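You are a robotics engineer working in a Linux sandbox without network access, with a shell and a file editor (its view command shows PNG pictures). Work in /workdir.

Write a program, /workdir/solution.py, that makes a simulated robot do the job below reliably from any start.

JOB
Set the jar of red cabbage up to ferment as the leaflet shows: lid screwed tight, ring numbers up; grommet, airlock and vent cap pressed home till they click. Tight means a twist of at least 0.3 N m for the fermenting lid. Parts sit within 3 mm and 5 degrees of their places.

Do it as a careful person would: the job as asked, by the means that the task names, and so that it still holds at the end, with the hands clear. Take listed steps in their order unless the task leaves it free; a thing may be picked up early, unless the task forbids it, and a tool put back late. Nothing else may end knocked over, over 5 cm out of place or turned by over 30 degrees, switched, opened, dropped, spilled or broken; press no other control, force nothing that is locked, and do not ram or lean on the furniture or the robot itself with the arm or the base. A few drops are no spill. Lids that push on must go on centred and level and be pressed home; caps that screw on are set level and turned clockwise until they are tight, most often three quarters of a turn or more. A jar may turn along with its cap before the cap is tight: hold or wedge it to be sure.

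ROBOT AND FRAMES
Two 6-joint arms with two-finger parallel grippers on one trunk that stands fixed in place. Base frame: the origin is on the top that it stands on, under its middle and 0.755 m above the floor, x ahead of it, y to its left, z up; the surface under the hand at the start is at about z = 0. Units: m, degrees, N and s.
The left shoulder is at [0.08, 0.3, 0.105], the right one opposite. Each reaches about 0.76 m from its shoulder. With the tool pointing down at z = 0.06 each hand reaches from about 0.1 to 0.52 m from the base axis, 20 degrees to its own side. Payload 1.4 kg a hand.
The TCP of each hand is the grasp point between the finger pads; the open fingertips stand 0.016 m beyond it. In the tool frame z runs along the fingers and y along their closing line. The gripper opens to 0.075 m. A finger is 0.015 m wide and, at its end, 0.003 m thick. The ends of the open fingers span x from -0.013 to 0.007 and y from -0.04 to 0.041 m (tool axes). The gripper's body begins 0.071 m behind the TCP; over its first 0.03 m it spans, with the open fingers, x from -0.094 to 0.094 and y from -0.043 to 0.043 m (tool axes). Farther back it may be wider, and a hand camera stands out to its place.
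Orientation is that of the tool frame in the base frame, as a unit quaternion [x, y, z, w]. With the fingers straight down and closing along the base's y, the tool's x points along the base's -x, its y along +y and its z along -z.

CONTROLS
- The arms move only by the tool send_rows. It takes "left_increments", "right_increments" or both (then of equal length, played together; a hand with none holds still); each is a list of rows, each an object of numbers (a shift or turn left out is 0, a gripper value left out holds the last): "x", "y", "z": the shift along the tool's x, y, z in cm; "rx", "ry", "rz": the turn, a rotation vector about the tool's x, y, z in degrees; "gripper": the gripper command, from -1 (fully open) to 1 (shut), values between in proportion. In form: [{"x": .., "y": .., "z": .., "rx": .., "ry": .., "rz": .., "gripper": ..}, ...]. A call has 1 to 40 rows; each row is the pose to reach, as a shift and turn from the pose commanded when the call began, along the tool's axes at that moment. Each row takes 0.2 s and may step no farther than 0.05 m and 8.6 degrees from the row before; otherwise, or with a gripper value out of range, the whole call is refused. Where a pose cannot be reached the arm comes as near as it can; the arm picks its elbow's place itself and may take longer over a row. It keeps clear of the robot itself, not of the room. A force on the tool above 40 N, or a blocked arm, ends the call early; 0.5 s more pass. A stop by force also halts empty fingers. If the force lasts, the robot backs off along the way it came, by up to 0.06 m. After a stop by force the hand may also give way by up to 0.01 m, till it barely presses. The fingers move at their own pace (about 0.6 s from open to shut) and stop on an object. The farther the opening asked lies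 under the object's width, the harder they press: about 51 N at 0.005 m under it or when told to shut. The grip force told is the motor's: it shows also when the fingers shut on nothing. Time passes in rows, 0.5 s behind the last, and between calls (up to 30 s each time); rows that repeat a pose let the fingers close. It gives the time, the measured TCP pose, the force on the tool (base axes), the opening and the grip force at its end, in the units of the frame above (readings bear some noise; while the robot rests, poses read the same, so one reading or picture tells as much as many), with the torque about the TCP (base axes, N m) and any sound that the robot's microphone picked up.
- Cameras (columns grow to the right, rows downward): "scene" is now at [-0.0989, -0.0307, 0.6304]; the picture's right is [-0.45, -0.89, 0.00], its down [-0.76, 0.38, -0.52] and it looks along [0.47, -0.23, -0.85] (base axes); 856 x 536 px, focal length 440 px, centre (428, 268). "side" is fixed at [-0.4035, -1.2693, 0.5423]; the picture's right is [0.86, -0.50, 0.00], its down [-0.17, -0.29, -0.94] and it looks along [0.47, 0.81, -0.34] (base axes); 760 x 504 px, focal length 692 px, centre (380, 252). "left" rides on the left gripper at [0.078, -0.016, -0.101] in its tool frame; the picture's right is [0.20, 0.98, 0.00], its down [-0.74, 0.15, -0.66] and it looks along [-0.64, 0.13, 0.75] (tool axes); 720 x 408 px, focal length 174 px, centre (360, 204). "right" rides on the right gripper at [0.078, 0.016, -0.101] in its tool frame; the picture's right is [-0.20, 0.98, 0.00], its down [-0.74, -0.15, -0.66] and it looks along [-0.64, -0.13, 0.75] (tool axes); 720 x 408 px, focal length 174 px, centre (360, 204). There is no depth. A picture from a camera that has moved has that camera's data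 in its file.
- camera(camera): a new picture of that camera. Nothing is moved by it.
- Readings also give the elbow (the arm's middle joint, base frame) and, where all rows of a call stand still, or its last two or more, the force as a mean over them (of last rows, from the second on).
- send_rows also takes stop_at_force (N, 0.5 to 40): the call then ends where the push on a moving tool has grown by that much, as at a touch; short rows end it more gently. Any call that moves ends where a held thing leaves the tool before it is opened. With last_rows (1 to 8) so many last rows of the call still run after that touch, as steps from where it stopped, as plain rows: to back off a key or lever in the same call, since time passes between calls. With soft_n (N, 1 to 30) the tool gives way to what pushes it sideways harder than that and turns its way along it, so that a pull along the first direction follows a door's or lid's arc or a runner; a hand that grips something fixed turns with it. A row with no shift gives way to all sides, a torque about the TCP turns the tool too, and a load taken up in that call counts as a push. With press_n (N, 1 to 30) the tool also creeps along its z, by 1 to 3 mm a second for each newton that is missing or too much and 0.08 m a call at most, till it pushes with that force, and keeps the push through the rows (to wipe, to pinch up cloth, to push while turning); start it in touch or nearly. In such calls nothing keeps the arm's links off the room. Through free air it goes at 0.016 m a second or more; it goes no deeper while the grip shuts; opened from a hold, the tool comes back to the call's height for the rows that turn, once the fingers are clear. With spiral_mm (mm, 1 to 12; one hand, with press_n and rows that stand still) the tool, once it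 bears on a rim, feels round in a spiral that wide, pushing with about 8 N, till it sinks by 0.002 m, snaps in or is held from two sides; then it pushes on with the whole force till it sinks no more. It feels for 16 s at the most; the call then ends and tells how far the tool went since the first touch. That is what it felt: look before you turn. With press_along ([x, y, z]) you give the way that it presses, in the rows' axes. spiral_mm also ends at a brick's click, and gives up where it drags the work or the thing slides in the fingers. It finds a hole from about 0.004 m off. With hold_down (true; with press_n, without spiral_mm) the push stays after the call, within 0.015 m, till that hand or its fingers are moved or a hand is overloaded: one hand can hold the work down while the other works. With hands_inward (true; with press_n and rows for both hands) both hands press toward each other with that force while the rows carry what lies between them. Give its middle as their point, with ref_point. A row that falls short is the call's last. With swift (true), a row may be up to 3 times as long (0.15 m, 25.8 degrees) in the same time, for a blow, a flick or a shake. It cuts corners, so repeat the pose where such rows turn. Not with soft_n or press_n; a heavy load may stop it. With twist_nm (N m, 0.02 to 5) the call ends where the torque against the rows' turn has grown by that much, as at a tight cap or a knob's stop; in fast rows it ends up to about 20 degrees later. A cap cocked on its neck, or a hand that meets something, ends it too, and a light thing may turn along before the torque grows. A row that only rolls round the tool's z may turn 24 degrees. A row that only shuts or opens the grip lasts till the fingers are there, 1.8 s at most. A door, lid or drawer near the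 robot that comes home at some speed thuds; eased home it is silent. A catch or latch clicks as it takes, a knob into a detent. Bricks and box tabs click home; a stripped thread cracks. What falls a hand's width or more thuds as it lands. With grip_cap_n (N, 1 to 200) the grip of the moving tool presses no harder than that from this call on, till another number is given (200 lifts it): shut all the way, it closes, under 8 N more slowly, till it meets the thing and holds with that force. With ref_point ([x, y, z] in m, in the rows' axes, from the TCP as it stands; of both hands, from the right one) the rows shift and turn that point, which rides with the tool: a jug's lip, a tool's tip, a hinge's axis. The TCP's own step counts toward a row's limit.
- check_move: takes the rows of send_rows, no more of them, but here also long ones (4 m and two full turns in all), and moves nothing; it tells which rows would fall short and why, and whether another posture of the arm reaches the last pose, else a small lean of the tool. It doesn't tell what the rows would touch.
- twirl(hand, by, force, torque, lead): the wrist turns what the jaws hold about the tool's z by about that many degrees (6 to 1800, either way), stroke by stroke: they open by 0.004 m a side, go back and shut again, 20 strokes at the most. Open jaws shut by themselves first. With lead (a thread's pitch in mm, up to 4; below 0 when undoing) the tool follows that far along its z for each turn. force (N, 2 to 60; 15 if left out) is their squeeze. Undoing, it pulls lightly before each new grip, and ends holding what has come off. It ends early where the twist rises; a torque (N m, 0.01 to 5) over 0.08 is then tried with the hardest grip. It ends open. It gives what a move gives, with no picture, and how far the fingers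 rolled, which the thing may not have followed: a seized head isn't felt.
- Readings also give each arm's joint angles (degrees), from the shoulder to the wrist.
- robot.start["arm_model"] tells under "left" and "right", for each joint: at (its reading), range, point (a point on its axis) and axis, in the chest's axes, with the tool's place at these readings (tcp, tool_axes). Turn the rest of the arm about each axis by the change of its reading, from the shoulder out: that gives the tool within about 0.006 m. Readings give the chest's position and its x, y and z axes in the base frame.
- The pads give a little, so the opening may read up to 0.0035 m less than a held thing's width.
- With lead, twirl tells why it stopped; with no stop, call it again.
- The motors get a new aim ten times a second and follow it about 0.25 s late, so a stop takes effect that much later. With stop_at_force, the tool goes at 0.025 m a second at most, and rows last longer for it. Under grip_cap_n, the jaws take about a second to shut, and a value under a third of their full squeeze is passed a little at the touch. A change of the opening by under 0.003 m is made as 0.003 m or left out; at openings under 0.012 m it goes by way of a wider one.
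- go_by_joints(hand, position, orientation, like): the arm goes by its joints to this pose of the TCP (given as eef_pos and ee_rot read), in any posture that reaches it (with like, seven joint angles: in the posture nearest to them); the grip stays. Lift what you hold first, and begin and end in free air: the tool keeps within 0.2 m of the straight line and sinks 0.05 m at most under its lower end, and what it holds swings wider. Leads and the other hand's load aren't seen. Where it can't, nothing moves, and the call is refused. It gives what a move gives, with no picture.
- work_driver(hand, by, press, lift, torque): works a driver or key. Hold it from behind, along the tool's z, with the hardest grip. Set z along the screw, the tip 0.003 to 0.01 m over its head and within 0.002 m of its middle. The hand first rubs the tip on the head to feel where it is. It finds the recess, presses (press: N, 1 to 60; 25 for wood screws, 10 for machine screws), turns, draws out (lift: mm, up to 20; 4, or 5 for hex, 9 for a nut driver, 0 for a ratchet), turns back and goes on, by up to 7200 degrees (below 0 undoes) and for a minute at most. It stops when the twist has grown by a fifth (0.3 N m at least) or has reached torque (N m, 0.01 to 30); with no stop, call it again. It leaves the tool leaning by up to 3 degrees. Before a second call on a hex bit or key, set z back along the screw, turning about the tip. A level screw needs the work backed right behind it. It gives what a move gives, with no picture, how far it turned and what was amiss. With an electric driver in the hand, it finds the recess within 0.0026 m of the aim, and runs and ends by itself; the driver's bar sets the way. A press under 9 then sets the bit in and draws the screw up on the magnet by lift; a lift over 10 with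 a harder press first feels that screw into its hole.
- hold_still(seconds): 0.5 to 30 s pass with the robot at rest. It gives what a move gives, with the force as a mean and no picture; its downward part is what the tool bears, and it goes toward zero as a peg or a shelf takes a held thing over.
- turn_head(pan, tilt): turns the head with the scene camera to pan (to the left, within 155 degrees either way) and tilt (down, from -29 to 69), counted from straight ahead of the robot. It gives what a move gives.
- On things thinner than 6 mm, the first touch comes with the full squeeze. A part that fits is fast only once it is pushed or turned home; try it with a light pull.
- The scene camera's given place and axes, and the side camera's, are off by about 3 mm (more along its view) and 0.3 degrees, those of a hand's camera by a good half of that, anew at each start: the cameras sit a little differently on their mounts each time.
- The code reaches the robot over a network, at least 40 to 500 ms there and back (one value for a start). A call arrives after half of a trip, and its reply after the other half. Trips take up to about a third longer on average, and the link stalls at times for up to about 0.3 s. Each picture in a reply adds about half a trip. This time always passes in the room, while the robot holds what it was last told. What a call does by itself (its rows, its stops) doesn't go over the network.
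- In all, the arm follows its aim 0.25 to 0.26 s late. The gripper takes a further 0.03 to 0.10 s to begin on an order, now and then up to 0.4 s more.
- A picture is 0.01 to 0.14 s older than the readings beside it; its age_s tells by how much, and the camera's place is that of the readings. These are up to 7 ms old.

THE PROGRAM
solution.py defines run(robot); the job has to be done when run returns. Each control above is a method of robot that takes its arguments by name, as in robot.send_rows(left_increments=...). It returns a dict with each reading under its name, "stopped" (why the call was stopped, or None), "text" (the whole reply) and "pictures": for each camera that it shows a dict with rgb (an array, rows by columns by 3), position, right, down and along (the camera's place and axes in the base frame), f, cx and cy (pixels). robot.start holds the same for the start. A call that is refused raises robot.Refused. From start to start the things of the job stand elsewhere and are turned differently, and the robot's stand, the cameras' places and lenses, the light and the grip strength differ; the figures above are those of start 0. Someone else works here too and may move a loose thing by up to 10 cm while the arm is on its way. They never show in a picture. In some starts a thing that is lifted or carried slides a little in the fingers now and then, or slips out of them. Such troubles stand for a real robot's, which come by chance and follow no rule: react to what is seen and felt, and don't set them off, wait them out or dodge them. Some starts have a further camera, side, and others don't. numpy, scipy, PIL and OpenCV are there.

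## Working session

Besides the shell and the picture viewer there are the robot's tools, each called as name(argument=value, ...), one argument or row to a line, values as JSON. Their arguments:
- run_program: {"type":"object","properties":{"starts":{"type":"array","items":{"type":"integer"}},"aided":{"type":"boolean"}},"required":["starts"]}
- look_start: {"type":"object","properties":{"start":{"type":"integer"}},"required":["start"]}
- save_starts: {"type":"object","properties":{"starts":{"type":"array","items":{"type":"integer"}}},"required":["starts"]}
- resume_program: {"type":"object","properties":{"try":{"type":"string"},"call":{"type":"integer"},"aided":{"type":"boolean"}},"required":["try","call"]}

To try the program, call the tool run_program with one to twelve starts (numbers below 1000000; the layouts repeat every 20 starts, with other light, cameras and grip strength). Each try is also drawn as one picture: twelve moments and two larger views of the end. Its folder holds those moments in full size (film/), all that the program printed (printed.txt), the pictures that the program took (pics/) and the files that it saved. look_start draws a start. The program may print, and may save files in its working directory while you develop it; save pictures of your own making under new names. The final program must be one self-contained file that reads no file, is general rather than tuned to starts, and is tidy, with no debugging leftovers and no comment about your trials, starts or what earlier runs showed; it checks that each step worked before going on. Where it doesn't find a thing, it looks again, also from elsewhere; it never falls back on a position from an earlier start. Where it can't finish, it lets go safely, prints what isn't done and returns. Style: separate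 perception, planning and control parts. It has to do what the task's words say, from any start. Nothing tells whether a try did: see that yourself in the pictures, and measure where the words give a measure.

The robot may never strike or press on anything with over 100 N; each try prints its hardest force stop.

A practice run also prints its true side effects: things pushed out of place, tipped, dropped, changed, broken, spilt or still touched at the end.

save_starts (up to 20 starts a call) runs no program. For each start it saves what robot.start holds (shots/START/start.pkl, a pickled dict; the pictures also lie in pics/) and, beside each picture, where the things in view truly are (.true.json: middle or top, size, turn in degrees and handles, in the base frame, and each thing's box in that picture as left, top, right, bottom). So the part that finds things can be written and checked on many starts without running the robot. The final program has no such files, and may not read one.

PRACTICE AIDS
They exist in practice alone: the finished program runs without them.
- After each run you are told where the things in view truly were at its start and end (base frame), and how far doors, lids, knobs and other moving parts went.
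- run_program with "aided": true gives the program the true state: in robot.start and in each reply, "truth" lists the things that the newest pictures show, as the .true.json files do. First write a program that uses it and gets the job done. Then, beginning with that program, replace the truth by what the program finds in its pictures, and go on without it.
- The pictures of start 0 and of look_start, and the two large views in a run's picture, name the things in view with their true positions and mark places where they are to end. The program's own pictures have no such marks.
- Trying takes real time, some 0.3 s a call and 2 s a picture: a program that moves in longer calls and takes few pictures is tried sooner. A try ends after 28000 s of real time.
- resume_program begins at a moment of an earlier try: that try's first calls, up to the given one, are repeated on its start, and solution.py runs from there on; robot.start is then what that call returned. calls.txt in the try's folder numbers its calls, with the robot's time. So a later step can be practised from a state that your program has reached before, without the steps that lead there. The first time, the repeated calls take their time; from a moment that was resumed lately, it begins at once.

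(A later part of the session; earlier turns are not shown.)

```bash
cd /workdir; sed -n 296,602p src/p7_job.py
```

```text
    def aim(self, hand, hold, sighting, tool):
        """The tool's pose for the part as it is now seen: tilted with it, unless that crowds the hand."""
        tilted, pads = tool_for(sighting.seen, hold, tool), [(0, 0, 10 * MM)]
        shifted = pose((apply(tilted, pads) - apply(tool, pads))[0]) @ tool
        costs = hand.body.cost(np.array([[tilted], [shifted]]), self.room.obstacles(hand, self.part), *CRAMPED)
        return shifted if costs[1] + 1 < costs[0] else tilted

    def approach(self, hand, grasp):
        """Brings open fingers round the part. Gives its pose as the hand sees it, or None if it has moved."""
        room = self.room
        hand.spread(grasp.opening)
        room.move(hand, hand.joints_for(backed(grasp.tool, HOVER)))
        sighting = self.check(hand)
        if sighting is None:
            return None
        better = best_grasp(hand.side, hand.model, grasp.hold, grasp.width, sighting.solid,
                            room.obstacles(hand, self.part), CRAMPED, self.failed[:-1])
        if not np.isfinite(better.cost):
            return None
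        self.failed[-1] = better
        hand.spread(better.opening)
        tool = tool_for(sighting.seen, grasp.hold, better.tool)
        if angle_between(tool[:3, Y], grasp.tool[:3, Y]) > 12 * DEG:
            room.move(hand, hand.joints_for(backed(better.tool, HOVER)))
        top = sighting.solid.corners[:, Z].max() - apply(better.tool, FINGERTIP)[:, Z].min()
        hand.glide(backed(tool, top + 8 * MM), 15 * MM)
        for last in (False, True):
            sighting = self.check(hand)
            if sighting is None:
                hand.glide(backed(tool, HOVER), 15 * MM)
                return None
            tool = self.aim(hand, grasp.hold, sighting, tool)
            if last:
                hand.reach(tool, (0.7, 0.6, 1.0), 0.9 * MM)
            else:
                hand.glide(backed(tool, 1 * MM))
            say("  at grasp", in_tool(hand.tool, tool))  # DEV
            if norm((inverse(tool) @ hand.tool)[:3, 3] * (1, 0.5, 1)) > (4 if last else 12) * MM:
                raise Trouble(f"the fingers do not get round the {self.part.name}")
        return sighting.seen

    def seize(self, grasp):
        """Takes hold of the part. Gives the hand, or None if the part has moved."""
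        hand = self.room.rig.hands[grasp.side]
        if grasp.offer is None:
            self.room.park(self.room.rig.other(hand))
        self.failed.append(grasp)
        seen = self.approach(hand, grasp)
        if seen is None:
            self.failed.pop()
            return None
        hold, across_axis = inverse(hand.tool) @ seen, np.allclose(pinched(grasp.hold), grasp.hold)
        self.room.take(hand, self.part, pinched(hold) if across_axis else hold, grasp.width)
        return hand

    def hand_over(self, giver):
        """Has the other hand take the part in mid-air, and gives that hand."""
        room, part = self.room, self.part
        grasp = room.planner(self.step).meeting(Grasp(giver.side, giver.hold, giver.width))
        if grasp is None:
            raise Trouble(f"the hands find no place to pass the {part.name}")
        say("  meeting at", (grasp.tool @ grasp.hold)[:3, 3] / MM, (grasp.tool @ grasp.hold)[:3, 2], "cost", grasp.cost)  # DEV
        room.move(giver, giver.joints_for(grasp.offer))
        room.views, self.views = [], [room.look(giver.side)]
        room.loose[part] = Sighting(part, giver.carried.T, LOOSE)
        try:
            for _ in range(3):
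                taker = self.seize(grasp)
                if part not in room.loose:
                    break
        finally:
            room.loose.pop(part, None)
        if taker is None:
            raise Trouble(f"the {part.name} could not be passed to the other hand")
        giver.part = None
        giver.grip(giver.width + 12 * MM)
        giver.glide(giver.tool @ DRAWN_BACK)
        return taker

    def move_aside(self):
        """Carries the part to a roomy spot of the board."""
        planner = self.room.planner(self.step, self.failed)
        grasp = planner.detour(self.room.loose[self.part].T, ROOMY, planner.setting_down)
        say("securing", self.part.name, grasp and (grasp.side, grasp.width / MM, grasp.cost))  # DEV
        hand = grasp and self.seize(grasp)
        if hand:
            hand.glide(backed(hand.tool, HOVER - 10 * MM), 12 * MM)
            self.room.set_down(hand)

    def run(self):
        """Gives the hand that holds the part: lifted, unless it sits on its base already."""
        room = self.room
        for _ in range(7):
            grasp, way = self.plan()
            hand = self.seize(grasp)
            if hand is None:
                continue
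            if not (way == "home" and room.engaged(self.step, hand.carried.T)):
                hand.glide(backed(hand.tool, HOVER - 10 * MM), 12 * MM)
            if way != "down":
                return hand if way == "home" else self.hand_over(hand)
            room.set_down(hand)
            self.views = []
        raise Trouble(f"the {self.part.name} could not be approached")


class Work:
    """A hand at work on a part on the jar, while the other hand's camera watches from the side."""

    def __init__(self, room, step, hand):
        self.room, self.step, self.hand, self.part = room, step, hand, step.part
        self.watcher, self.frame, self.like = "scene", np.eye(4), hand.tool

    @property
    def base_pose(self):
        """The pose of what the part goes on, as this hand sees it."""
        return self.frame @ self.room.placed[self.step.base].T

    @property
    def axis(self):
        return self.base_pose[:3, Z]

    @property
    def foot(self):
        """The middle of the part's lower end in the tool frame."""
        return apply(self.hand.hold, [(0, 0, -self.part.shape.height / 2)])[0]

    @property
    def offset(self):
        return self.step.offset(self.base_pose, self.hand.tool @ self.hand.hold)

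    def tool_at(self, height):
        return tool_for(self.step.goal(self.base_pose, height), self.hand.hold, self.like)

    def post_watcher(self):
        """Brings the free hand's camera to the side of the work; failing that, the head has to watch."""
        room, step, hand = self.room, self.step, self.hand
        tools = np.array([self.tool_at(h) for h in (step.entry, deepest(step, hand.hold), step.entry + 30 * MM)])
        postures = [q for q in hand.model.joints_for(tools) if hand.arm.margin(q) > 0] + [hand.q]
        radius = min(self.part.shape.radius, step.base.shape.radius)
        height, around = grid(np.array([-30, 0, 0, 25]) * MM - self.part.shape.height / 2, TURNS[::9])
        points = apply(step.goal(self.base_pose, step.entry), Shape.revolve(np.c_[radius + 0 * height, height], around))
        line = unit(np.cross(UP, (tools[0] @ hand.model.lens())[:3, 3]))
        watcher = room.rig.other(hand)
        posted = room.watch(watcher, points, line, 22 * DEG, hand.model.blocks(postures[0], hand.opening),
                            [block for q in postures for block in clearing(hand.model, q, hand.opening)])
        self.watcher = watcher.side if posted else "scene"
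        say("  watcher", self.watcher)  # DEV

    def gauge(self, guess, *less_likely):
        """Measures the part, and the plate if that is its base, against the jar from both cameras."""
        room = self.room
        views, marks = [room.look(self.hand.side), room.look(self.watcher)], room.landmarks()
        aiming = self.step.base is PLATE and not room.engaged(self.step, inverse(self.frame) @ guess.T)
        if aiming:
            marks.append(room.placed[PLATE])
        others = room.solids(self.part, *[mark.part for mark in marks])
        fits = [gauge(guess, marks, views, others)]
        if fits[0][0].quality < CERTAIN:
            fits += [gauge(start, marks, views, others) for start in less_likely]
        sighting, *marks = max(fits, key=lambda fit: fit[0].quality + 0.08 * (fit is fits[0]))
        note("measure" if guess.held else "inspect", [sighting, *marks], guess.T if guess.held else None)  # DEV
        self.frame = sighting.seen @ inverse(sighting.T)
        if aiming:
            room.placed[PLATE] = bedded(PLATE, marks[-1].T)
        return sighting

    def locate(self):
        """Measures the part where it has been left."""
        room = self.room
        left = Sighting(self.part, room.loose[self.part].T, LOOSE)
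        sighting = self.gauge(bedded(self.part, left.T), left) if self.step.finish == "loose" else self.gauge(left)
        room.loose[self.part] = sighting
        sunk = sunk_float(sighting.views) if self.part is FLOAT else None
        if sunk is not None:
            return Sighting(FLOAT, sunk, FIRM)
        if sighting.quality < (FAINT if self.part is PLATE else PLAUSIBLE):
            del room.loose[self.part]
            raise Trouble(f"the {self.part.name} is not where it was left")
        return sighting

    def poise(self, tool, tolerance):
        """Settles the part's foot where it would be with the tool at a pose; its height matters less."""
        hand = self.hand
        q = hand.joints_for(tool)
        rates = hand.arm.jacobian(hand.model.chain(q), apply(tool, [self.foot])[0])
        measure = np.r_[np.diag([1, 1, 0.4]) @ rates[:3], 0.015 * rates[3:5]]
        hand.settle(q, measure, tolerance, 4)
        say("  poised", measure @ (q - hand.q) / MM)  # DEV

    def stroke(self, tools, forces):
        """Takes the tool through some poses, bearing with a force at the part's foot in each."""
        hand = self.hand
        shares = np.arange(1, 4 * len(tools) + 1) / 4
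        ends = np.r_[[hand.q], hand.joints_for(np.array(tools))]
        path, forces = (np.transpose([np.interp(shares, np.arange(len(ends)), column) for column in table.T])
                        for table in (ends, np.r_[[np.zeros(3)], forces]))
        hand.follow(path, hand.model.torques(path, self.foot, forces))

    def push(self, force):
        """Presses the part along its base's axis."""
        hand = self.hand
        hand.press(hand.joints_for(self.tool_at(self.offset[Z])), self.foot, -force * self.axis)
        say("  pushed %.0f" % force, self.offset / MM, hand.reading("wrist_force"), "open %.1f" % (hand.opening / MM), truly(self.part))  # DEV

    def click(self):
        """Pushes ever harder till the part has clicked, and all under it that had come loose."""
        for force in np.arange(7, strength(self.hand.model, self.hand.tool, self.foot) + 0.1, 3):
            self.push(force)
            if self.room.rig.clicks >= self.room.clicks_due:
                break
        self.push(4)


class Pressing(Work):
    """Presses home, with the fingertips on its top, a part that sits on its base."""

    def __init__(self, room, step, failed):
        top = along_axis(room.loose[step.part].place * UP, UP)
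        plan = plan_pressing(room.rig.sight.models, step, top, room.fixed + room.solids(step.part, step.base), failed)
        if plan is None:
            raise Trouble(f"the {step.part.name} cannot be pressed")
        say("pressing", plan.side, "lean %.0f cost %.1f" % (np.arctan2(-plan.hold[0, 2], -plan.hold[2, 2]) / DEG, plan.cost))  # DEV
        super().__init__(room, step, room.rig.hands[plan.side])
        self.hand.hold, self.like = plan.hold, plan.tool
        failed.append(plan)

    def run(self):
        room, hand, step = self.room, self.hand, self.step
        room.park(room.rig.other(hand))
        hand.spread(step.crown)
        room.move(hand, hand.joints_for(backed(self.like, 20 * MM)))
        self.post_watcher()
        hand.glide(backed(self.like, 7 * MM))
        sighting = self.locate()
        if not room.engaged(step, sighting.T):
            raise Trouble(f"the {self.part.name} does not sit right to be pressed")
        height = step.offset(self.base_pose, sighting.seen)[Z]
        hand.glide(self.tool_at(height + 3 * MM))
        self.poise(self.tool_at(height + 3 * MM), 0.8 * MM)
        self.stroke([self.tool_at(height), self.tool_at(height - 2 * MM)], np.outer((0, -4), self.axis))
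        if step.finish == "click":
            self.click()
        hand.ease()
        hand.glide(backed(hand.tool, 18 * MM))
        hand.grip(40 * MM)


class Fitting(Work):
    """Brings a held part home and lets it go."""

    def __init__(self, room, step, hand):
        super().__init__(room, step, hand)
        self.slant = np.clip(2.5 * MM / abs(step.bore), 3 * DEG, 10 * DEG)

    @property
    def engaged(self):
        return self.step.engaged(self.base_pose, self.hand.tool @ self.hand.hold)

    def measure(self, untouched=False):
        """Finds how the part lies in the hand and where its base is. A part that hangs free may have slid
        down. One that has gone in untouched can hardly have moved in the hand, and may be hidden."""
        hand = self.hand
        untouched = untouched or (self.step.finish == "drop" and self.engaged)
        cov = in_axes_of(hand.tool) @ (UNTOUCHED if untouched else IN_HAND) @ in_axes_of(hand.tool).T
        T, slides = hand.tool @ (hand.hold if untouched else pinched(hand.hold)), [0] if self.engaged else SLIDES
        held = self.gauge(*[Sighting(self.part, pose(-slide * UP) @ T, cov, held=True) for slide in slides])
        if held.quality > FAINT:
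            hand.hold = inverse(hand.tool) @ held.seen
        elif not untouched:
            raise Trouble(f"the {self.part.name} is not seen in the hand")
        say("  offset", self.offset / MM, "entry", self.step.entry / MM, "tilt %.1f" % (angle_between(held.axis, UP) / DEG))  # DEV

    def carry(self):
        """Brings the part over its base, anew if it turns out to have slid in the fingers."""
        room, step, hand = self.room, self.step, self.hand
        for _ in range(3):
            planned = hand.hold
            self.like, cost = best_placing(hand.model, step, planned, self.base_pose, room.fixed + room.solids())
            if not np.isfinite(cost):
                break
            above = hand.model.joints_for(np.array([self.tool_at(step.entry + gap * MM) for gap in (26, 20, 14)]))
            room.park(room.rig.other(hand))
            room.move(hand, above[(hand.arm.margin(above) > 2 * DEG).argmax()])
            self.post_watcher()
            self.measure()
            if angle_between(planned[:3, Z], hand.hold[:3, Z]) < 7 * DEG:
                return
        raise Trouble(f"the {self.part.name} cannot be put in as it is held")

    def sides(self):
        """The sides toward which the arm can dip the part, best first."""
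        hand, axis, tool = self.hand, self.axis, self.tool_at(self.step.entry)
        closing = unit(tool[:3, Y] - axis * (tool[:3, Y] @ axis))
        around = TURNS[::9]
        lows = np.outer(np.cos(around), closing) + np.outer(np.sin(around), np.cross(axis, closing))
        tools = np.array([[slanted(tool, self.foot, axis, low, self.slant, 0)] for low in lows])
        cost = Body(hand.model, hand.opening).cost(tools, self.room.obstacles(hand), -1 * MM) + 2 * np.abs(np.sin(around))
        return list(lows[np.argsort(cost)][:np.isfinite(cost).sum()])

    def try_straight(self):
        """Lowers the part as it is to sit."""
        step = self.step
        self.hand.glide(self.tool_at(step.entry + 4 * MM), 6 * MM)
        self.poise(self.tool_at(step.entry + 3 * MM), 1 * MM)
        self.measure()
        self.poise(self.tool_at(step.entry + 3 * MM), min(0.35 * step.play, 0.7 * MM))
```

```bash
cd /workdir; cat dev/hooks.py; cat dev/build.sh dev/final.sh dev/sum.sh; cat src/p6_control.py
```

```text
# ---- dev hooks
import pickle as _pk, time as _time
np.set_printoptions(linewidth=200,precision=2,suppress=True)
_LOG=[]; _TRUTH={}; _txt=open('log.txt','w'); _G={'calls':0,'tag':'survey','rows':[],'n':0}
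def say(*a): print(*a,file=_txt,flush=True)
_call=Rig.call
def _c(self,control,**k):
    _G['calls']+=1
    r=_call(self,control,**k)
    if 'clock' in r: _G['moved']=_G['calls']
    for t in r.get('truth',[]) or []: _TRUTH[t['name']]=dict(t,at=_G['calls'])
    if r.get('stopped'): say('STOPPED',r['stopped'])
    for key in r:
        if key not in self.robot.start and key not in('pictures',) and 'mean force' not in key and 'joints allow' not in key and key not in('taken','stops so far'): say('  key',key,r[key])
    for w in ('click','thud','crack','sound'):
        if w in r.get('text',''): say('  SOUND',[l for l in r['text'].split('\n') if w in l]); break
    return r
Rig.call=_c
_look=Rig.look
_pf=open('log.pkl','wb')
def _l(self,camera,things=(),picture=None):
    p=picture or self.picture(camera)
    v=_look(self,camera,things,p)
    p=dict(p); p['rgb']=cv2.imencode('.png',p['rgb'],[cv2.IMWRITE_PNG_COMPRESSION,1])[1]
    v.n=len(_LOG); _LOG.append(1)
    _pk.dump(dict(tag=_G['tag'],cam=camera,pic=p,last={k:x for k,x in self.readings.items() if k not in('pictures','text','truth')},truth=dict(_TRUTH),T=v.T,cov=v.cov,fit=v.fit,base=self.sight.base,
        gain=np.median(self.sight.gains[camera],0) if self.sight.gains[camera] else 1,states={k:m.state.copy() for k,m in self.sight.models.items()},blocks=[(b.corners,b.planes) for b in v.blocks]),_pf); _pf.flush()
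    if v.fit<0.6: say('  pic',v.n,camera,'fit %.2f'%v.fit)
    return v
Rig.look=_l
def begin(room):
    _G['room']=room; st=room.rig.robot.start
    _pk.dump({k:v for k,v in st.items() if k!='pictures'},open('start.pkl','wb'))
    for t in st.get('truth',[]) or []: _TRUTH[t['name']]=dict(t,at=0)
def _key(r): return '%.1f_%.4f_%.4f'%(r['clock'],r['left_eef_pos'][0],r['right_eef_pos'][0])
def save_state():
    room=_G['room']; rig=room.rig; st=rig.robot.start
    d=dict(start={k:st[k] for k in('arm_model','chest position')},pictures={c:st['pictures'][c] for c in SIDES},base=rig.sight.base,gains=rig.sight.gains,
        models={k:{a:getattr(m,a) for a in('state','cov','seen_at') if hasattr(m,a)} for k,m in rig.sight.models.items()},
        hands={k:{a:getattr(h,a) for a in('aim','bias','way','load','lost')} for k,h in rig.hands.items()},calls=_G.get('moved',0),truth=_TRUTH,
        loose={p.name:(s.T,s.cov) for p,s in room.loose.items()},placed={p.name:(s.T,s.cov) for p,s in room.placed.items()})
    _pk.dump(d,open('state_%s.pkl'%_key(rig.readings),'wb'))
_prepare=prepare
def prepare(robot):
    if robot.start['clock']<1: return _prepare(robot)
    import glob
    num=lambda k: np.array([float(x) for x in k.split('_')])*(.002,1,1)
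    f=min(glob.glob('/workdir/runs/*/state_*.pkl'),key=lambda f: norm(num(f.split('state_')[1][:-4])-num(_key(robot.start))))
    mid=globals().get('MID_STEP')
    if mid:
        here=robot.camera(camera='scene')['truth']
        run_=max(glob.glob('/workdir/runs/%s'%mid),key=lambda r: sum(t['name']==u['name'] and norm(np.subtract(t['centre'],u['centre']))<.003 for t in here for u in _pk.load(open(r+'/start.pkl','rb'))['truth']))
        f=max((f for f in glob.glob(run_+'/state_*.pkl') if float(f.split('state_')[1].split('_')[0])<robot.start['clock']),key=lambda f: float(f.split('state_')[1].split('_')[0]))
    say('resumed',_key(robot.start),f); d=_pk.load(open(f,'rb'))
    robot.start.update(d['start']); robot.start['pictures']=d['pictures']; rig=Rig(robot); S=rig.sight; S.base,S.gains=d['base'],d['gains']
    S.models={l.name:ArmModel(S.arms[l.name],S.base,l.told) for l in S.lenses.values()}; S.models['scene']=HeadModel(S.base)
    for k,x in d['models'].items(): S.models[k].__dict__.update(x)
    for k,x in d['hands'].items(): rig.hands[k].__dict__.update(x)
    room=Room(rig); P={p.name:p for p in(*PARTS,JAR)}; _G['calls']=d['calls']; _TRUTH.update(d['truth'])
    room.loose,room.placed=({P[n]:Sighting(P[n],*x) for n,x in d[k].items()} for k in('loose','placed'))
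    rig.clicks=room.clicks_due=sum(s.finish=='click' and s.part in room.placed for s in LEAFLET)
    begin(room)
    if mid:
        part=next(s.part for s in LEAFLET if s.part not in room.placed); room.handled.add(part); room.loose.pop(part,None)
        for h in rig.hands.values(): h.aim,h.way,h.load,h.lost=h.q+h.bias,np.zeros(6),np.zeros(6),True
        room.empty_hands()
    return room
def mark(step):
    _G['tag']=step.part.name; _G['rows']=[]; _G['n']=LEAFLET.index(step)+1; save_state()
    say('==',step.part.name,'t=%.0f'%_G['room'].rig.readings['clock'],'resume at',_G.get('moved',0),'cpu %.0f'%_time.process_time())
def in_tool(tool,goal):
    d=difference(tool,goal); return np.r_[goal[:3,:3].T@d[:3]/MM,goal[:3,:3].T@d[3:]/DEG]
def tell(s):
    out='%s q%.2f (m%.2f s%.2f sh%.1f) at %s tilt %.1f'%(s.part.name.split()[-1],s.quality,s.match,s.sharp,s.shown,np.round(s.place/MM,1),angle_between(s.axis,UP)/DEG)
    t=_TRUTH.get({'jar':'jar of red cabbage'}.get(s.part.name,s.part.name)); b=_TRUTH.get('fermenting board')
    if t and b and s.part is not JAR: out+=' | true %s tilt %s%s'%(np.round((np.array(t['centre'])-np.r_[b['centre'][:2],0])/MM),t['tilt'],'' if t['at']>=_G['calls']-2 else ' (old)')
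    return out
def _crop(v,ss,size=230):
    c=v.project(ss[0].place[None])[0]; r=max(ss[0].part.shape.reach*1.45,.028)*v.focal/v.depth(ss[0].place)*max(1,norm(ss[0].place-v.eye)/v.depth(ss[0].place))**.7
    sc=size/2/r; up=unit(v.project(ss[0].place[None]+UP*1e-3)[0]-c); R=np.array([[-up[1],up[0]],[-up[0],-up[1]]])*sc
    M=np.c_[R,size/2-R@c]
    im=cv2.warpAffine((np.clip(v.image/255,0,1)**.75*255).astype(np.uint8),M,(size,size),flags=cv2.INTER_CUBIC)
    for q,col in zip(ss,[(255,0,255)]+[(0,255,255)]*9):
        P=q.part.shape.outline(q.T,v.eye)[0]; ok=v.sees(P,[o.solid for o in ss if o is not q])
        for p in v.project(P[ok])@M[:,:2].T+M[:,2]: cv2.circle(im,(int(p[0]*16),int(p[1]*16)),11,col,-1,cv2.LINE_AA,4)
    return im
_ff=open('fits.pkl','wb')
def note(label,ss,expected=None):
    vs={}
    for s in ss:
        for e in getattr(s,'edges',[]): vs.setdefault(e.view.n,e.view)
    say(' ',label,'c%d'%_G['calls'],'pics',list(vs),tell(ss[0]),*(['moved',in_tool(ss[0].seen@turn(Z,0),expected)[:5]] if expected is not None else []))
    if ss[1:]: say('      ',*['%s s%.2f sh%.1f'%(s.part.name.split()[-1],s.sharp,s.shown)+(str(np.round(s.place/MM,1)) if s.part is PLATE else '') for s in ss[1:]],'cam',np.round(difference(ss[0].seen,ss[0].T)[:3]/MM,1))
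    _pk.dump(dict(label=label,tag=_G['tag'],parts=[(s.part.name,s.T,s.quality) for s in ss],views={n:v.T for n,v in vs.items()}),_ff); _ff.flush()
    for n,v in list(vs.items())[:1 if label=='look' else 2]:
        im=_crop(v,ss); cv2.putText(im,'%s %d'%(label,n),(3,14),0,.45,(255,255,0),1); _G['rows'].append(im)
    ims=_G['rows'][-30:]; ims=ims+[np.zeros_like(ims[0])]*(-len(ims)%6) if ims else []
    if ims: cv2.imwrite('ov%d.jpg'%_G['n'],np.vstack([np.hstack(ims[i:i+6]) for i in range(0,len(ims),6)])[...,::-1])
def truly(part):
    t=_TRUTH.get(part.name); b=_TRUTH.get('fermenting board')
    return 'true %s tilt %s%s'%(np.round((np.array(t['centre'])-np.r_[b['centre'][:2],0])/MM),t['tilt'],'' if t['at']>=_G['calls']-2 else ' (old)') if t and b else ''
def finish():
    room=_G.get('room')
    if room:
        room.rig.picture('scene'); say('== end t=%.0f cpu %.0f calls %d'%(room.rig.readings['clock'],_time.process_time(),_G['calls']))
        for st in LEAFLET: say('  FINAL',st.part.name,truly(st.part))
_run=run
def run(robot):
    try: _run(robot)
    except Exception as e:
        import traceback; say(traceback.format_exc()); print('CRASH',repr(e)[:80])
#!/bin/bash
# build.sh [extra files]: concatenates src + extras into solution.py
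cd /workdir; cat src/p*.py "$@" > solution.py; python3 -m py_compile solution.py && wc -l solution.py
#!/bin/bash
# final.sh: builds the tidy solution.py (no DEV lines)
cd /workdir; cat src/p*.py | grep -v '# DEV$' > solution.py; python3 -m py_compile solution.py && wc -l solution.py; grep -nE "\b(say|note|tell|truly|mark|begin|finish|in_tool)\(|DEV|debug" solution.py; awk 'length>125' solution.py | wc -l
#!/bin/bash
# sum.sh NNN : troubles and final offsets of a batch
for d in /workdir/runs/$1_*; do echo "--- $(basename $d) $(grep '^== end' $d/log.txt)"; grep -E "^==|TROUBLE|LOST|Trace|Error|thud|crack|sunk|setting|DROP|on jar|not on the" $d/log.txt | grep -v SOUND | awk '/^==/{t=$0;next}{if(t){split(t,a," t=");print " ["a[1]" t="a[2]"]";t=""} print}' | sed 's/; the commanded pose is now the measured one//' | cut -c1-${2:-150}
grep FINAL $d/log.txt | sed -E 's/.*true \[ *(-?[0-9]+)\. +(-?[0-9]+)\. +(-?[0-9]+)\.\] tilt ([0-9]+).*/\1,\2,\3t\4/' | xargs echo "  final"; done


# ======================================================================================
# Control
# ======================================================================================

FRICTION = np.array([0.25, 0.45, 0.55, 0.37, 0.42, 0.25]) * DEG
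SCATTER = np.array([0.13, 0.16, 0.25, 0.16, 0.11, 0.13]) * DEG
ROWS_PER_CALL = 40


class Trouble(Exception):
    """A step did not go as planned."""


class Interrupted(Trouble):
    """The robot ended a move early."""


class Hand:
    """Moves one arm. Its joints are soft and stick, so each is aimed ahead of where it is to go by
    a lead that is learnt on the way, and forces are made by aiming the joints farther still."""

    def __init__(self, rig, side, arm):
        self.rig, self.side, self.arm = rig, side, arm
        self.aim, self.lost = self.q, True
        self.bias, self.way, self.load = np.zeros((3, 6))
        self.part = self.hold = self.width = self.taken_at = None

    def reading(self, name):
        return self.rig.readings[f"{self.side}_{name}"]

    @property
    def q(self):
        return self.arm.joints_for(pose(self.reading("eef_pos"), Rotation.from_quat(self.reading("ee_rot")).as_matrix()))

    @property
    def opening(self):
        return self.reading("grip_width")

    @property
    def model(self):
        return self.rig.sight.models[self.side]

    @property
    def tool(self):
        return self.model.tool(self.q)

    @property
    def body(self):
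        return Body(self.model, self.opening, self.part and Solid(self.part.shape, self.hold))

    @property
    def carried(self):
        return Solid(self.part.shape, self.tool @ self.hold)

    def twist(self, point):
        """The torque about the vertical through a point, anticlockwise, that acts on the hand."""
        return (self.reading("moment") + np.cross(self.tool[:3, 3] - point, self.reading("wrist_force")))[2]

    def jump(self, q):
        """Goes to a posture by the robot's own planner, which makes the aim exactly known."""
        T = self.arm.forward(q)
        self.rig.call("go_by_joints", hand=self.side, position=T[:3, 3].tolist(),
                      orientation=Rotation.from_matrix(T[:3, :3]).as_quat().tolist())
        self.way = np.sign(q - self.aim) * (np.abs(q - self.aim) > 3 * FRICTION)
        self.aim, self.lost = q, False

    def send(self, aims, gripper=None, **options):
        """Plays joint aims as rows."""
        aims = subdivided(self.arm, np.r_[[self.aim], np.clip(aims, self.arm.low + 0.2 * DEG, self.arm.high - 0.2 * DEG)])
        for first in range(0, len(aims), ROWS_PER_CALL):
            part = aims[first:first + ROWS_PER_CALL]
            steps = inverse(self.arm.forward(self.aim)) @ self.arm.forward(part)
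            values = np.c_[steps[:, :3, 3] * 100, spin_vector(steps[:, :3, :3]) / DEG]
            rows = [dict(zip(("x", "y", "z", "rx", "ry", "rz"), row)) for row in values.tolist()]
            if gripper is not None:
                rows = [dict(row, gripper=gripper) for row in rows]
            reply = self.rig.call("send_rows", **{f"{self.side}_increments": rows}, **options)
            self.aim = part[-1]
            why = reply["stopped"] or next((key for key in reply if "approached as far" in key), None)
            if why:
                self.aim, self.way, self.load, self.lost = self.q + self.bias, np.zeros(6), np.zeros(6), True
                raise Interrupted(why)

    def follow(self, path, loads=0.0, since=None, rest=1):
        """Passes through the postures of a path, one a row, with extra joint torques if given."""
        loads = np.broadcast_to(loads, path.shape)
        bearing = self.model.torques(path, np.zeros(3), UP * (self.part.weight if self.part else 0))
        aims = []
        for step, q, load in zip(np.diff(path, axis=0, prepend=[self.q if since is None else since]), path, loads + bearing):
            self.way = np.clip(self.way + step / (0.02 * DEG), -1, 1)
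            aims.append(q + self.bias + FRICTION * self.way + load / STIFFNESS)
        self.load = loads[-1]
        self.send(np.array(aims + aims[-1:] * rest))

    def travel(self, nodes, stride=30 * MM):
        """Goes through free air from posture to posture and learns the joints' leads from where they end."""
        self.follow(np.concatenate([paced(self.arm, a, b, stride) for a, b in zip(nodes, nodes[1:])]))
        self.bias += 0.35 * np.clip(nodes[-1] - self.q, -DEG, DEG) * (np.abs(self.way) > 0.99)

    def joints_for(self, T):
        q = self.model.joints_for(T)
        if np.min(self.arm.margin(q)) < 0.5 * DEG:
            raise Trouble("a pose is out of the arm's reach")
        return q

    def glide(self, T, stride=10 * MM):
        """Takes the tool to a pose along a straight line."""
        self.follow(self.joints_for(straight(self.tool, T, stride)))

    def settle(self, q, measure, tolerance, tries=6):
        """Corrects the posture till its error, as the rows of the measure weigh it, is within the
        tolerance. Every move scatters, so only the joints that help most are moved."""
        for _ in range(tries):
            now = self.q
            error = measure @ (q - now)
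            if norm(error) < tolerance:
                return True
            options = []
            for chosen in np.transpose(grid(*[(False, True)] * 6))[1:]:
                step = np.zeros(6)
                rates, damping = measure[:, chosen], (0.012 ** 2) * np.eye(chosen.sum())
                step[chosen] = np.linalg.solve(rates.T @ rates + damping, rates.T @ error)
                cost = error @ (error - measure @ step) + ((measure * SCATTER * chosen) ** 2).sum()
                options.append((cost if self.arm.margin(now + step) > DEG else np.inf, step))
            step = min(options, key=lambda option: option[0])[1]
            self.shift(step)
            miss = np.clip(now + step - self.q, -DEG, DEG) * (step != 0)
            self.bias += 0.65 * miss - 0.4 * np.clip(miss, -1.5 * SCATTER, 1.5 * SCATTER)
        return norm(measure @ (q - self.q)) < tolerance

    def shift(self, step, rows=1):
        """Turns some joints a little and leaves the others at ease where they stick."""
        self.way = np.sign(step)
        self.follow(self.q + np.linspace(0, step, rows + int(np.abs(step).sum() / (3 * DEG)) + 1)[1:], rest=0)

    def reach(self, T, weights, tolerance):
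        """Settles the tool at a pose; the weights are for its errors along its own axes."""
        q = self.joints_for(T)
        rates = self.arm.jacobian(self.model.chain(q), T[:3, 3])
        return self.settle(q, np.r_[(T[:3, :3] * weights).T @ rates[:3], 0.02 * rates[3:]], tolerance, 4)

    def press(self, q, point, force):
        """Pushes from a posture with a force at a point of the tool frame; the force changes gradually."""
        load = self.model.torques(q, point, force)
        change = difference(*self.arm.forward(np.array([q + load / STIFFNESS, self.aim])))
        rows = int(max(norm(change[:3]) / (12 * MM), norm(change[3:]) / (3 * DEG))) + 2
        shares = np.arange(1, rows + 1)[:, None] / rows
        before = self.aim - self.bias - FRICTION * self.way - self.load / STIFFNESS
        self.way = np.zeros(6)
        self.follow(before + shares * (q - before), self.load + shares * (load - self.load), before)

    def ease(self):
        """Takes all force off, where the arm stands."""
        q = self.q + self.bias
        self.way, self.load = np.zeros((2, 6))
        self.send(paced(self.arm, self.aim, q, 20 * MM))

    def grip(self, opening, force=200):
        """Moves the fingers to an opening; they stop on what is between them with at most that force."""
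        command = float(np.clip(1 - 2 * opening / FULL_OPENING, -1, 1))
        self.send(np.array([self.aim] * 3), command, grip_cap_n=force)

    def spread(self, opening):
        """Sets empty fingers to an opening, unless they have it."""
        if abs(self.opening - opening) > 1.5 * MM:
            self.grip(opening)


class Rig:
    """The robot: its latest readings, its two hands, its cameras, and how many fits it has heard
    click home and not pop out again."""

    def __init__(self, robot):
        self.robot, self.readings, self.clicks = robot, robot.start, 0
        chest = np.round(robot.start["chest position"], 3)
        arms = {side: Arm(robot.start["arm_model"][side], chest) for side in SIDES}
        self.sight = Sight(arms, robot.start["pictures"])
        self.hands = {side: Hand(self, side, arms[side]) for side in SIDES}

    def other(self, hand):
        return next(other for other in self.hands.values() if other is not hand)

    def call(self, control, **arguments):
        try:
            reply = getattr(self.robot, control)(**arguments)
        except self.robot.Refused as refusal:
            raise Trouble(f"{control} was refused: {refusal}")
        if "clock" in reply:
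            self.readings = reply
        heard = str(reply.get("heard"))
        self.clicks += heard.count("snap") + heard.count("click") - heard.count("pop")
        return reply

    def picture(self, camera):
        return self.call("camera", camera=camera)["pictures"][camera]

    def look(self, camera, things=(), picture=None):
        return self.sight.view(camera, picture or self.picture(camera),
                               {side: hand.q for side, hand in self.hands.items()},
                               {side: hand.opening for side, hand in self.hands.items()}, things)
```

```bash
cd /workdir; ls runs/050_start443 | head -30; awk '/^== airlock float|^== float/{p=1} /^== vent|^== cap/{p=0} p' runs/050_start443/log.txt | cut -c1-220; grep '^==' runs/050_start443/log.txt; cat src/p1_z_parts.py | sed -n 1,118p
```

```text
calls.txt
film
film.png
fits.pkl
log.pkl
log.txt
ov0.jpg
ov1.jpg
ov2.jpg
ov3.jpg
ov4.jpg
ov5.jpg
ov6.jpg
ov7.jpg
ov8.jpg
pics
printed.txt
solution.py
start.pkl
state_1074.5_0.3381_0.2901.pkl
state_139.7_0.2482_0.2507.pkl
state_205.8_0.1889_0.2935.pkl
state_486.9_0.2204_0.2957.pkl
state_681.3_0.2462_0.2928.pkl
state_811.5_0.2007_0.2872.pkl
state_918.0_0.3165_0.2968.pkl
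state_994.3_0.3110_0.2913.pkl
== airlock float t=994 resume at 497 cpu 138
grasp direct right lean 36 width 20 cost 2.4
  look c503 pics [169] float q0.82 (m0.80 s0.84 sh1.0) at [  22.5 -174.    26. ] tilt 0.2 | true [  24. -175.   26.] tilt 0
  look c505 pics [170, 169] float q0.90 (m0.86 s0.93 sh2.0) at [  24.8 -173.2   25.7] tilt 0.5 | true [  24. -175.   26.] tilt 0
  at grasp [-0.68  0.49 -1.99  0.24  0.05 -0.32]
  look c507 pics [171, 170, 169] float q0.87 (m0.82 s0.90 sh3.0) at [  24.8 -173.3   25.7] tilt 0.5 | true [  24. -175.   26.] tilt 0
  at grasp [ 0.59 -0.52 -0.24  0.89  0.21 -0.04]
  closed 19.1 force 13.5
  watcher left
    merits [1.63 1.61 1.61]
  measure c514 pics [172, 173] float q0.85 (m0.81 s0.88 sh1.3) at [  1.    0.  286.3] tilt 2.9 | true [  1.   0. 287.] tilt 1 moved [ 0.34  0.3   1.16  1.88 -1.5 ]
       lid s0.93 sh1.2 ring s0.87 sh1.4 grommet s0.88 sh1.0 airlock s0.75 sh1.7 cam [-1.1  0.4 -0.5]
  offset [  1.06   0.75 107.81] entry 77.0 tilt 2.9
  poised [ 0.45  0.33 -0.79 -0.02 -0.06]
    merits [1.59 1.56 1.59]
  measure c519 pics [174, 175] float q0.81 (m0.80 s0.81 sh1.4) at [ -0.9  -1.1 260.5] tilt 0.2 | true [  0.   0. 261.] tilt 2 moved [-0.65  0.63  0.07  1.57  0.11]
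       lid s0.92 sh1.3 ring s0.91 sh1.4 grommet s0.91 sh1.0 airlock s0.66 sh1.5 cam [-0.8  0.4 -0.5]
  offset [-0.92 -1.11 82.03] entry 77.0 tilt 0.2
  poised [-0.02  0.4   0.59  0.13 -0.22]
  lowered None [-0.62  0.26 69.05] [1.7, 0.8, 2.9]
    merits [1.55 1.51 1.53]
  measure c526 pics [176, 177] float q0.78 (m0.79 s0.87 sh0.9) at [ -0.3   1.  246.5] tilt 0.5 | true [  0.   1. 247.] tilt 2 moved [ 0.25  0.23 -0.71 -0.02 -0.06]
       lid s0.92 sh1.4 ring s0.89 sh1.4 grommet s0.88 sh1.0 airlock s0.68 sh1.4 cam [-1.   0.1 -0.2]
  offset [-0.39  0.89 68.04] entry 77.0 tilt 0.5
  poised [ 0.24 -0.38  0.53  0.55 -0.11]
    merits [1.38 1.43 1.42]
  measure c532 pics [178, 179] float q0.66 (m0.70 s0.80 sh0.7) at [ -0.1   0.7 241.9] tilt 2.5 | true [  0.   1. 243.] tilt 3 moved [ 0.18 -0.18 -0.01  0.08  0.48]
       lid s0.94 sh1.4 ring s0.87 sh1.4 grommet s0.89 sh1.0 airlock s0.67 sh1.4 cam [-0.8  0.3 -0.3]
  offset [-0.27  0.15 63.45] entry 77.0 tilt 2.5
  poised [ 0.25 -0.2   0.42  0.63 -0.22]
    merits [1.45 1.44 1.47]
  measure c538 pics [180, 181] float q0.67 (m0.75 s0.80 sh0.7) at [ -0.1   0.9 242.4] tilt 2.5 | true [  0.   1. 243.] tilt 3 moved [ 0.31 -0.02  0.08  0.21  0.08]
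       lid s0.95 sh1.4 ring s0.89 sh1.4 grommet s0.89 sh1.0 airlock s0.63 sh1.4 cam [-0.6  0.4 -0.4]
  offset [-0.31  0.33 63.9 ] entry 77.0 tilt 2.5
  poised [ 0.59 -0.54  0.39  0.59 -0.3 ]
    merits [1.39 1.38 1.39]
  measure c544 pics [182, 183] float q0.62 (m0.70 s0.76 sh0.7) at [ -0.5   1.3 242.4] tilt 2.5 | true [  0.   1. 243.] tilt 3 moved [-0.05  0.17 -0.04  0.07 -0.06]
       lid s0.91 sh1.4 ring s0.88 sh1.4 grommet s0.89 sh0.9 airlock s0.69 sh1.4 cam [-0.5  0.4 -0.7]
  offset [-0.8   0.72 63.95] entry 77.0 tilt 2.5
  poised [-0.27 -0.23  0.17  0.74 -0.13]
    merits [1.45 1.43 1.45]
  measure c550 pics [184, 185] float q0.71 (m0.84 s0.85 sh0.7) at [  0.3   0.6 242.8] tilt 2.8 | true [  1.   1. 243.] tilt 4 moved [-0.44 -0.17  0.16  0.07 -0.01]
       lid s0.92 sh1.4 ring s0.84 sh1.4 grommet s0.90 sh1.0 airlock s0.54 sh1.4 cam [-0.6  0.4 -0.6]
  offset [ 0.22 -0.1  64.32] entry 77.0 tilt 2.8
    merits [0.93 0.91 0.96]
  inspect c554 pics [186, 187] float q0.17 (m-0.00 s0.29 sh1.3) at [  2.2   0.2 242.7] tilt 2.6 | true [  1.   3. 212.] tilt 0
       lid s0.94 sh1.1 ring s0.88 sh1.4 grommet s0.85 sh1.0 airlock s0.66 sh1.4 cam [-0.7  0.5 -0.5]
    sunk float 0.088 [0.8 2.4 0. ]
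  ended [0.8 2.4 0. ] tilt 0.0 fast True
== press plate t=140 resume at 55 cpu 34
== stoneware weight t=206 resume at 95 cpu 40
== fermenting lid t=487 resume at 228 cpu 84
== day counter ring t=681 resume at 346 cpu 96
== grommet t=812 resume at 401 cpu 120
== airlock t=918 resume at 457 cpu 132
== airlock float t=994 resume at 497 cpu 138
== vent cap t=1074 resume at 552 cpu 148
== end t=1183 cpu 158 calls 609


class Colour:
    """A range of colours: middle and spread of log(red/green), log(blue/green) and log(brightness),
    and how the first two drift with the third."""

    def __init__(self, middle, spread, drift):
        self.middle = np.float32(middle)
        self.whiten = np.float32(np.array([(1, 0, 0), (0, 1, 0), (-drift[0], -drift[1], 1)]) / spread)

    @staticmethod
    def of(rgb):
        red, green, blue = np.moveaxis(np.maximum(rgb, 0) + 6, -1, 0)
        return np.log(np.stack([red / green, blue / green, (red + green + blue) / 360], -1))

    def misfit(self, colours):
        return np.square((colours - self.middle) @ self.whiten) @ np.ones(3, np.float32)


GROUNDS = (Colour((-0.09, -0.16, -0.3), (0.022, 0.03, 0.35), (-0.06, 0.11)),
           Colour((0.43, -0.35, -0.95), (0.1, 0.11, 0.4), (-0.2, 0.12)))


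class Part:
    """What is known of a part beforehand. `rests` are the tilts of its axis (degrees) at which it can
    lie still, each with a handicap for being unusual. `waists` are the stretches by which it can be
    carried (width, from and to; in mm). Its weight is in newtons."""

    def __init__(self, name, section, colour, rests, waists, weight=0.1):
        self.name, self.shape, self.colour, self.weight = name, Shape(section), colour, weight
        self.rests = {tilt * DEG: handicap for tilt, handicap in rests.items()}
        self.waists = np.array(waists) * MM


PLATE = Part("press plate", [(0, 0), (35.1, 0), (35.1, 2.6), (6.2, 2.6), (6.2, 42), (0, 42)],
             Colour((-0.41, -0.72, -0.5), (0.065, 0.11, 0.4), (0.08, 0.34)),
             {0: 0, 126: 0.05}, [(12.4, 22, 40)])
WEIGHT = Part("stoneware weight", [(7.1, 0), (33, 0), (33, 12.5), (12.9, 12.5), (12.9, 31), (7.1, 31)],
              Colour((0.115, -0.325, -0.15), (0.03, 0.036, 0.35), (-0.06, 0.14)),
              {0: 0, 90: 0.08, 137: 0.05, 180: 0.08}, [(25.8, 17, 29), (66, 2, 11)], 1.1)
LID = Part("fermenting lid", [(7.2, 16), (41.5, 16), (41.5, 0), (44.9, 0), (44.9, 19), (21.5, 19), (21.5, 37.7),
                              (15.8, 37.7), (15.8, 49), (7.2, 49)],
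           Colour((0.04, -0.12, 0.05), (0.027, 0.032, 0.33), (-0.06, 0.11)),
           {0: 0, 141: 0.05, 180: 0.08}, [(45, 23, 37), (31.6, 39, 48)], 0.35)
RING = Part("day counter ring", [(16.55, 0), (25.9, 0), (25.9, 10), (16.55, 10)],
            Colour((-0.39, 0.35, -0.6), (0.13, 0.11, 0.55), (0.21, -0.12)), {0: 0, 90: 0.12}, [(51.8, 0, 10)])
GROMMET = Part("grommet", [(4.6, 0), (6.2, 0), (6.2, 9.5), (11.6, 9.5), (11.6, 17), (4.6, 17)],
               Colour((0.05, -0.085, -1.6), (0.05, 0.055, 0.38), (-0.04, 0.04)),
               {0: 0, 60: 0.06, 90: 0.03, 180: 0.06}, [(23.2, 9.5, 17), (12.4, 0, 7)])
AIRLOCK = Part("airlock", [(0, 0), (2.3, 0), (3.9, 2.7), (3.9, 14.8), (8.2, 14.8), (8.2, 19.4), (15, 26.2), (15, 77),
                           (14, 77), (14, 30), (0, 30)],
               Colour((-0.04, -0.05, 0.3), (0.03, 0.027, 0.24), (-0.03, 0.06)),
               {90: 0, 180: 0.08}, [(30, 28, 74), (7.8, 2, 9)])
FLOAT = Part("airlock float", [(0, 26.5), (7.4, 26.5), (7.4, 0), (9.8, 0), (9.8, 28), (0, 28)],
             Colour((0.245, -1.25, -0.35), (0.055, 0.25, 0.45), (-0.04, 0.16)), {0: 0, 90: 0.03}, [(19.8, 3, 25)])
CAP = Part("vent cap", [(0, 8), (16.5, 8), (16.5, 0), (19.1, 0), (19.1, 11), (0, 11)],
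           Colour((1.0, -0.2, -0.65), (0.22, 0.07, 0.5), (-0.11, 0.14)), {0: 0, 90: 0.12}, [(38.2, 0, 11)])
PARTS = (PLATE, RING, CAP, FLOAT, WEIGHT, LID, AIRLOCK, GROMMET)
ROLLERS = (GROMMET, AIRLOCK, FLOAT)
JAR = Part("jar", [(38.1, 0), (39.6, 0), (39.6, 2.2), (38.1, 2.2)],
           Colour((0.02, -0.09, 0.15), (0.07, 0.05, 0.3), (0, 0.05)), {}, [])
JAR_WALL = Solid(Shape([(37.5, 0), (54, 0), (54, 30), (41, 38), (40, 52), (37.5, 52)]), pose((0, 0, 111 * MM)))


class Step:
    """How a part is held and where it goes. Lengths are given in mm.

    `width` is the part's where it is gripped, with the fingertips one of the heights `tips` over its
    foot, and `crown` the opening at which both fingertips bear on its top. `entry` and `seat` are the
    heights of its foot over the foot of its base where the two begin to overlap and where it is home.
    `bore` is the radius on which they fit, below zero if the part goes into its base and not over
    it, and `play` the gap between them.
    """

    def __init__(self, part, base, finish, width, tips, crown, leans, squeeze, entry, seat, bore, play):
        self.part, self.base, self.finish = part, base, finish
        self.tips, self.leans, self.squeeze = np.array(tips) * MM, np.array(leans) * DEG, squeeze
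        self.width, self.crown, self.entry, self.seat = np.array([width, crown, entry, seat]) * MM
        self.bore, self.play = bore * MM, play * MM

    def goal(self, base_pose, height):
        """The part's pose with its foot at a height over the foot of its base."""
        return base_pose @ pose((0, 0, height + (self.part.shape.height - self.base.shape.height) / 2))

    def offset(self, base_pose, part_pose):
        """Where the part's foot is, in the axes of its base and from the foot of that."""
        foot = apply(inverse(base_pose) @ part_pose, [(0, 0, -self.part.shape.height / 2)])[0]
        return foot + (0, 0, self.base.shape.height / 2)

    def engaged(self, base_pose, part_pose):
        """Whether the part has gone into its base, or over it."""
        offset = self.offset(base_pose, part_pose)
        depth = self.entry - offset[Z]
        return (3 * MM < depth < self.entry - self.seat + 8 * MM and norm(offset[:2]) < self.play + 4 * MM + 0.2 * depth
                and angle_between(base_pose[:3, Z], part_pose[:3, Z]) < 20 * DEG)


STEEP, MIDDLING, SLOPING = (15, 8, 22, 0, 30), (18, 12, 25, 6, 32), (30, 24, 36, 18, 44)
SIDEWAYS = (75, 65, 85, 55, 95, 110, -75, -65, -85, -55, -95, -110)
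LEAFLET = (
    #    part    base     finish   width tips          crown leans             squeeze entry seat  bore   play
    Step(PLATE,   JAR,     "loose", 12.4, [24],         0,  STEEP,               30, 2.2, -42.5, -35.1, 2.4),
    Step(WEIGHT,  PLATE,   "loose", 25.8, [16],         17, STEEP,               50, 42,  3.2,   7.1,   0.9),
    Step(LID,     JAR,     "screw", 45.0, [22],         20, STEEP,               50, 2.2, -13.6, 41.5,  1.2),
    Step(RING,    LID,     "set",   51.8, [2],          39, MIDDLING,            25, 49,  37.7,  16.5,  0.8),
    Step(GROMMET, LID,     "click", 23.2, [10.5],       13, MIDDLING + SIDEWAYS, 5,  49,  41,    -6.2,  1.0),
    Step(AIRLOCK, GROMMET, "click", 30.0, [42, 54, 32], 26, SIDEWAYS,            50, 17,  2.2,   -3.9,  2.0),
    Step(FLOAT,   AIRLOCK, "drop",  19.8, [16],         0,  SLOPING + SIDEWAYS,  15, 77,  33.5,  -9.9,  3.1),
    Step(CAP,     AIRLOCK, "click", 38.2, [2],          13, SLOPING,             25, 77,  69,    16.5,  1.2),
)
STEP_OF = {step.part: step for step in LEAFLET}


def home(part):
    """The pose at which a part is to end."""
    if part is JAR:
        return pose((0, 0, JAR_RIM))
    return STEP_OF[part].goal(home(STEP_OF[part].base), STEP_OF[part].seat)
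```

```bash
cd /workdir; for n in 039 040 042 050; do for d in runs/${n}_*; do echo -n "$(basename $d) "; grep FINAL $d/log.txt | grep -i float | sed -E 's/.*true//' | tr '\n' ' '; grep FINAL $d/log.txt | grep -i "airlock" | grep -v -i float | sed -E 's/.*true//' | tr '\n' ' '; awk '/^== .*float/{p=1;next} /^== /{p=0} p' $d/log.txt | grep -E "^grasp|watcher" | tail -2 | tr '\n' ' ' ; echo; done; done
```

```text
039_start140  [ -1.   1. 212.] tilt 0  [  0.   0. 203.] tilt 0 grasp direct right lean 30 width 20 cost 4.7   watcher left 
039_start141  [  0.   0. 212.] tilt 0  [  0.   0. 203.] tilt 0 grasp direct left lean 44 width 20 cost 3.6   watcher right 
039_start142  [  0.   0. 212.] tilt 0  [  0.   0. 203.] tilt 0 grasp direct right lean 44 width 20 cost 2.5   watcher left 
039_start143  [  0.   0. 212.] tilt 0  [  0.   0. 203.] tilt 0 grasp direct right lean 36 width 20 cost 2.4   watcher left 
039_start144  [  0.  -1. 212.] tilt 0  [  0.   0. 203.] tilt 0 grasp direct right lean 44 width 20 cost 2.7   watcher left 
039_start145  [  1.   0. 212.] tilt 0  [  0.   0. 203.] tilt 0 grasp direct right lean 36 width 20 cost 2.8   watcher left 
039_start146  [  1.   0. 212.] tilt 0  [  0.   0. 203.] tilt 0 grasp direct left lean 44 width 20 cost 2.6   watcher right 
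039_start147  [  2.  -2. 212.] tilt 0  [  0.   0. 203.] tilt 0 grasp direct right lean 36 width 20 cost 2.6   watcher left 
039_start148  [  1.   0. 212.] tilt 0  [  0.   0. 203.] tilt 0 grasp direct left lean 44 width 20 cost 3.6   watcher right 
039_start149  [  1.   0. 212.] tilt 0  [  1.   1. 203.] tilt 0 grasp direct left lean 44 width 20 cost 2.5   watcher right 
039_start150  [  1.   0. 212.] tilt 0  [  0.   0. 203.] tilt 0 grasp direct right lean 44 width 20 cost 2.5   watcher left 
039_start151  [  1.   1. 212.] tilt 0  [  0.   0. 203.] tilt 0 grasp direct right lean 36 width 20 cost 3.0   watcher left 
040_start152  [  1.   0. 212.] tilt 0  [  1.   0. 203.] tilt 0 grasp direct left lean 110 width 20 cost 6.5   watcher right 
040_start153  [  1.   0. 212.] tilt 0  [  0.   0. 203.] tilt 0 grasp direct right lean 36 width 20 cost 2.5   watcher left 
040_start154  [  0.   0. 212.] tilt 0  [  0.   0. 203.] tilt 0 grasp direct left lean 44 width 20 cost 2.7   watcher right 
040_start155  [  1.   2. 212.] tilt 0  [  0.   1. 203.] tilt 0 grasp direct right lean 36 width 20 cost 2.5   watcher left 
040_start156  [  1.   0. 212.] tilt 0  [  0.   0. 203.] tilt 0 grasp direct left lean 95 width 20 cost 4.3   watcher right 
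040_start157  [  0.   2. 212.] tilt 0  [ -1.   0. 203.] tilt 0 grasp direct right lean 44 width 20 cost 3.2   watcher left 
040_start158  [-92.  -3.  26.] tilt 0  [ 351. -387.   16.] tilt 90 
040_start159  [  0.   0. 212.] tilt 0  [  0.   0. 203.] tilt 0 grasp direct right lean 36 width 20 cost 3.6   watcher left 
040_start166  [  0.   0. 212.] tilt 0  [  0.   0. 203.] tilt 0 grasp direct left lean 44 width 20 cost 2.6   watcher right 
040_start167  [  1.   0. 212.] tilt 0  [  0.   0. 203.] tilt 0 grasp direct right lean 36 width 20 cost 2.6   watcher left 
040_start172  [  0.   1. 212.] tilt 0  [  0.   0. 203.] tilt 0 grasp direct left lean 95 width 20 cost 5.5   watcher right 
040_start176  [  0.   0. 212.] tilt 0  [  0.   0. 203.] tilt 0 grasp direct left lean 95 width 20 cost 4.3   watcher right 
042_start163  [  0.   0. 212.] tilt 0  [  0.   0. 203.] tilt 0 grasp direct right lean 36 width 20 cost 2.4   watcher left 
042_start164  [  0.   1. 212.] tilt 0  [  0.   0. 203.] tilt 0 grasp direct right lean 44 width 20 cost 2.7   watcher left 
042_start178  [  1.   1. 212.] tilt 0  [  0.   0. 203.] tilt 0 grasp direct right lean 44 width 20 cost 2.8   watcher left 
042_start183  [  1.   0. 212.] tilt 0  [  0.  -1. 203.] tilt 0 grasp direct right lean 36 width 20 cost 2.4   watcher left 
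042_start184  [  0.   2. 212.] tilt 0  [  0.   1. 203.] tilt 0 grasp direct right lean 44 width 20 cost 2.7   watcher left 
042_start187  [  0.   1. 213.] tilt 0  [  0.   0. 203.] tilt 0 grasp direct right lean 36 width 20 cost 2.6   watcher left 
042_start198  [  0.   0. 212.] tilt 0  [  0.   0. 203.] tilt 0 grasp direct right lean 44 width 20 cost 2.8   watcher left 
042_start207  [  1.   1. 212.] tilt 0  [  0.   0. 203.] tilt 0 grasp direct right lean 36 width 20 cost 2.6   watcher left 
050_start351  [  0.   1. 212.] tilt 0  [  0.   0. 203.] tilt 0 grasp direct right lean 36 width 20 cost 3.0   watcher left 
050_start441  [  0.   0. 212.] tilt 0  [  0.   0. 203.] tilt 0 grasp direct left lean 44 width 20 cost 3.7   watcher right 
050_start443  [  1.   3. 212.] tilt 0  [  0.   0. 203.] tilt 0 grasp direct right lean 36 width 20 cost 2.4   watcher left 
050_start445  [  1.   2. 212.] tilt 0  [  0.   0. 203.] tilt 0 grasp direct right lean 36 width 20 cost 2.8   watcher left 
050_start447  [  0.   1. 212.] tilt 0  [  0.   0. 203.] tilt 0 grasp direct right lean 36 width 20 cost 2.6   watcher left 
050_start450  [  0.   1. 212.] tilt 0  [  0.   0. 203.] tilt 0 grasp direct right lean 44 width 20 cost 2.5   watcher left 
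050_start453  [  1.   2. 212.] tilt 0  [  0.   0. 203.] tilt 0 grasp direct right lean 36 width 20 cost 2.5   watcher left 
050_start454  [  1.  -1. 212.] tilt 0  [  0.   0. 203.] tilt 0 grasp direct left lean 44 width 20 cost 2.7   watcher right 
050_start456  [  0.   0. 212.] tilt 0  [  0.   1. 203.] tilt 0 grasp direct left lean 95 width 20 cost 4.2   watcher right 
050_start457  [  1.   1. 212.] tilt 0  [  0.   0. 203.] tilt 0 grasp direct right lean 44 width 20 cost 3.2   watcher left 
050_start459  [  1.   3. 212.] tilt 0  [  1.   1. 203.] tilt 0 grasp direct right lean 36 width 20 cost 3.7   watcher left 
050_start484  [  0.  -1. 212.] tilt 0  [  0.   0. 203.] tilt 0 grasp direct right lean 44 width 20 cost 2.8   watcher left 
```

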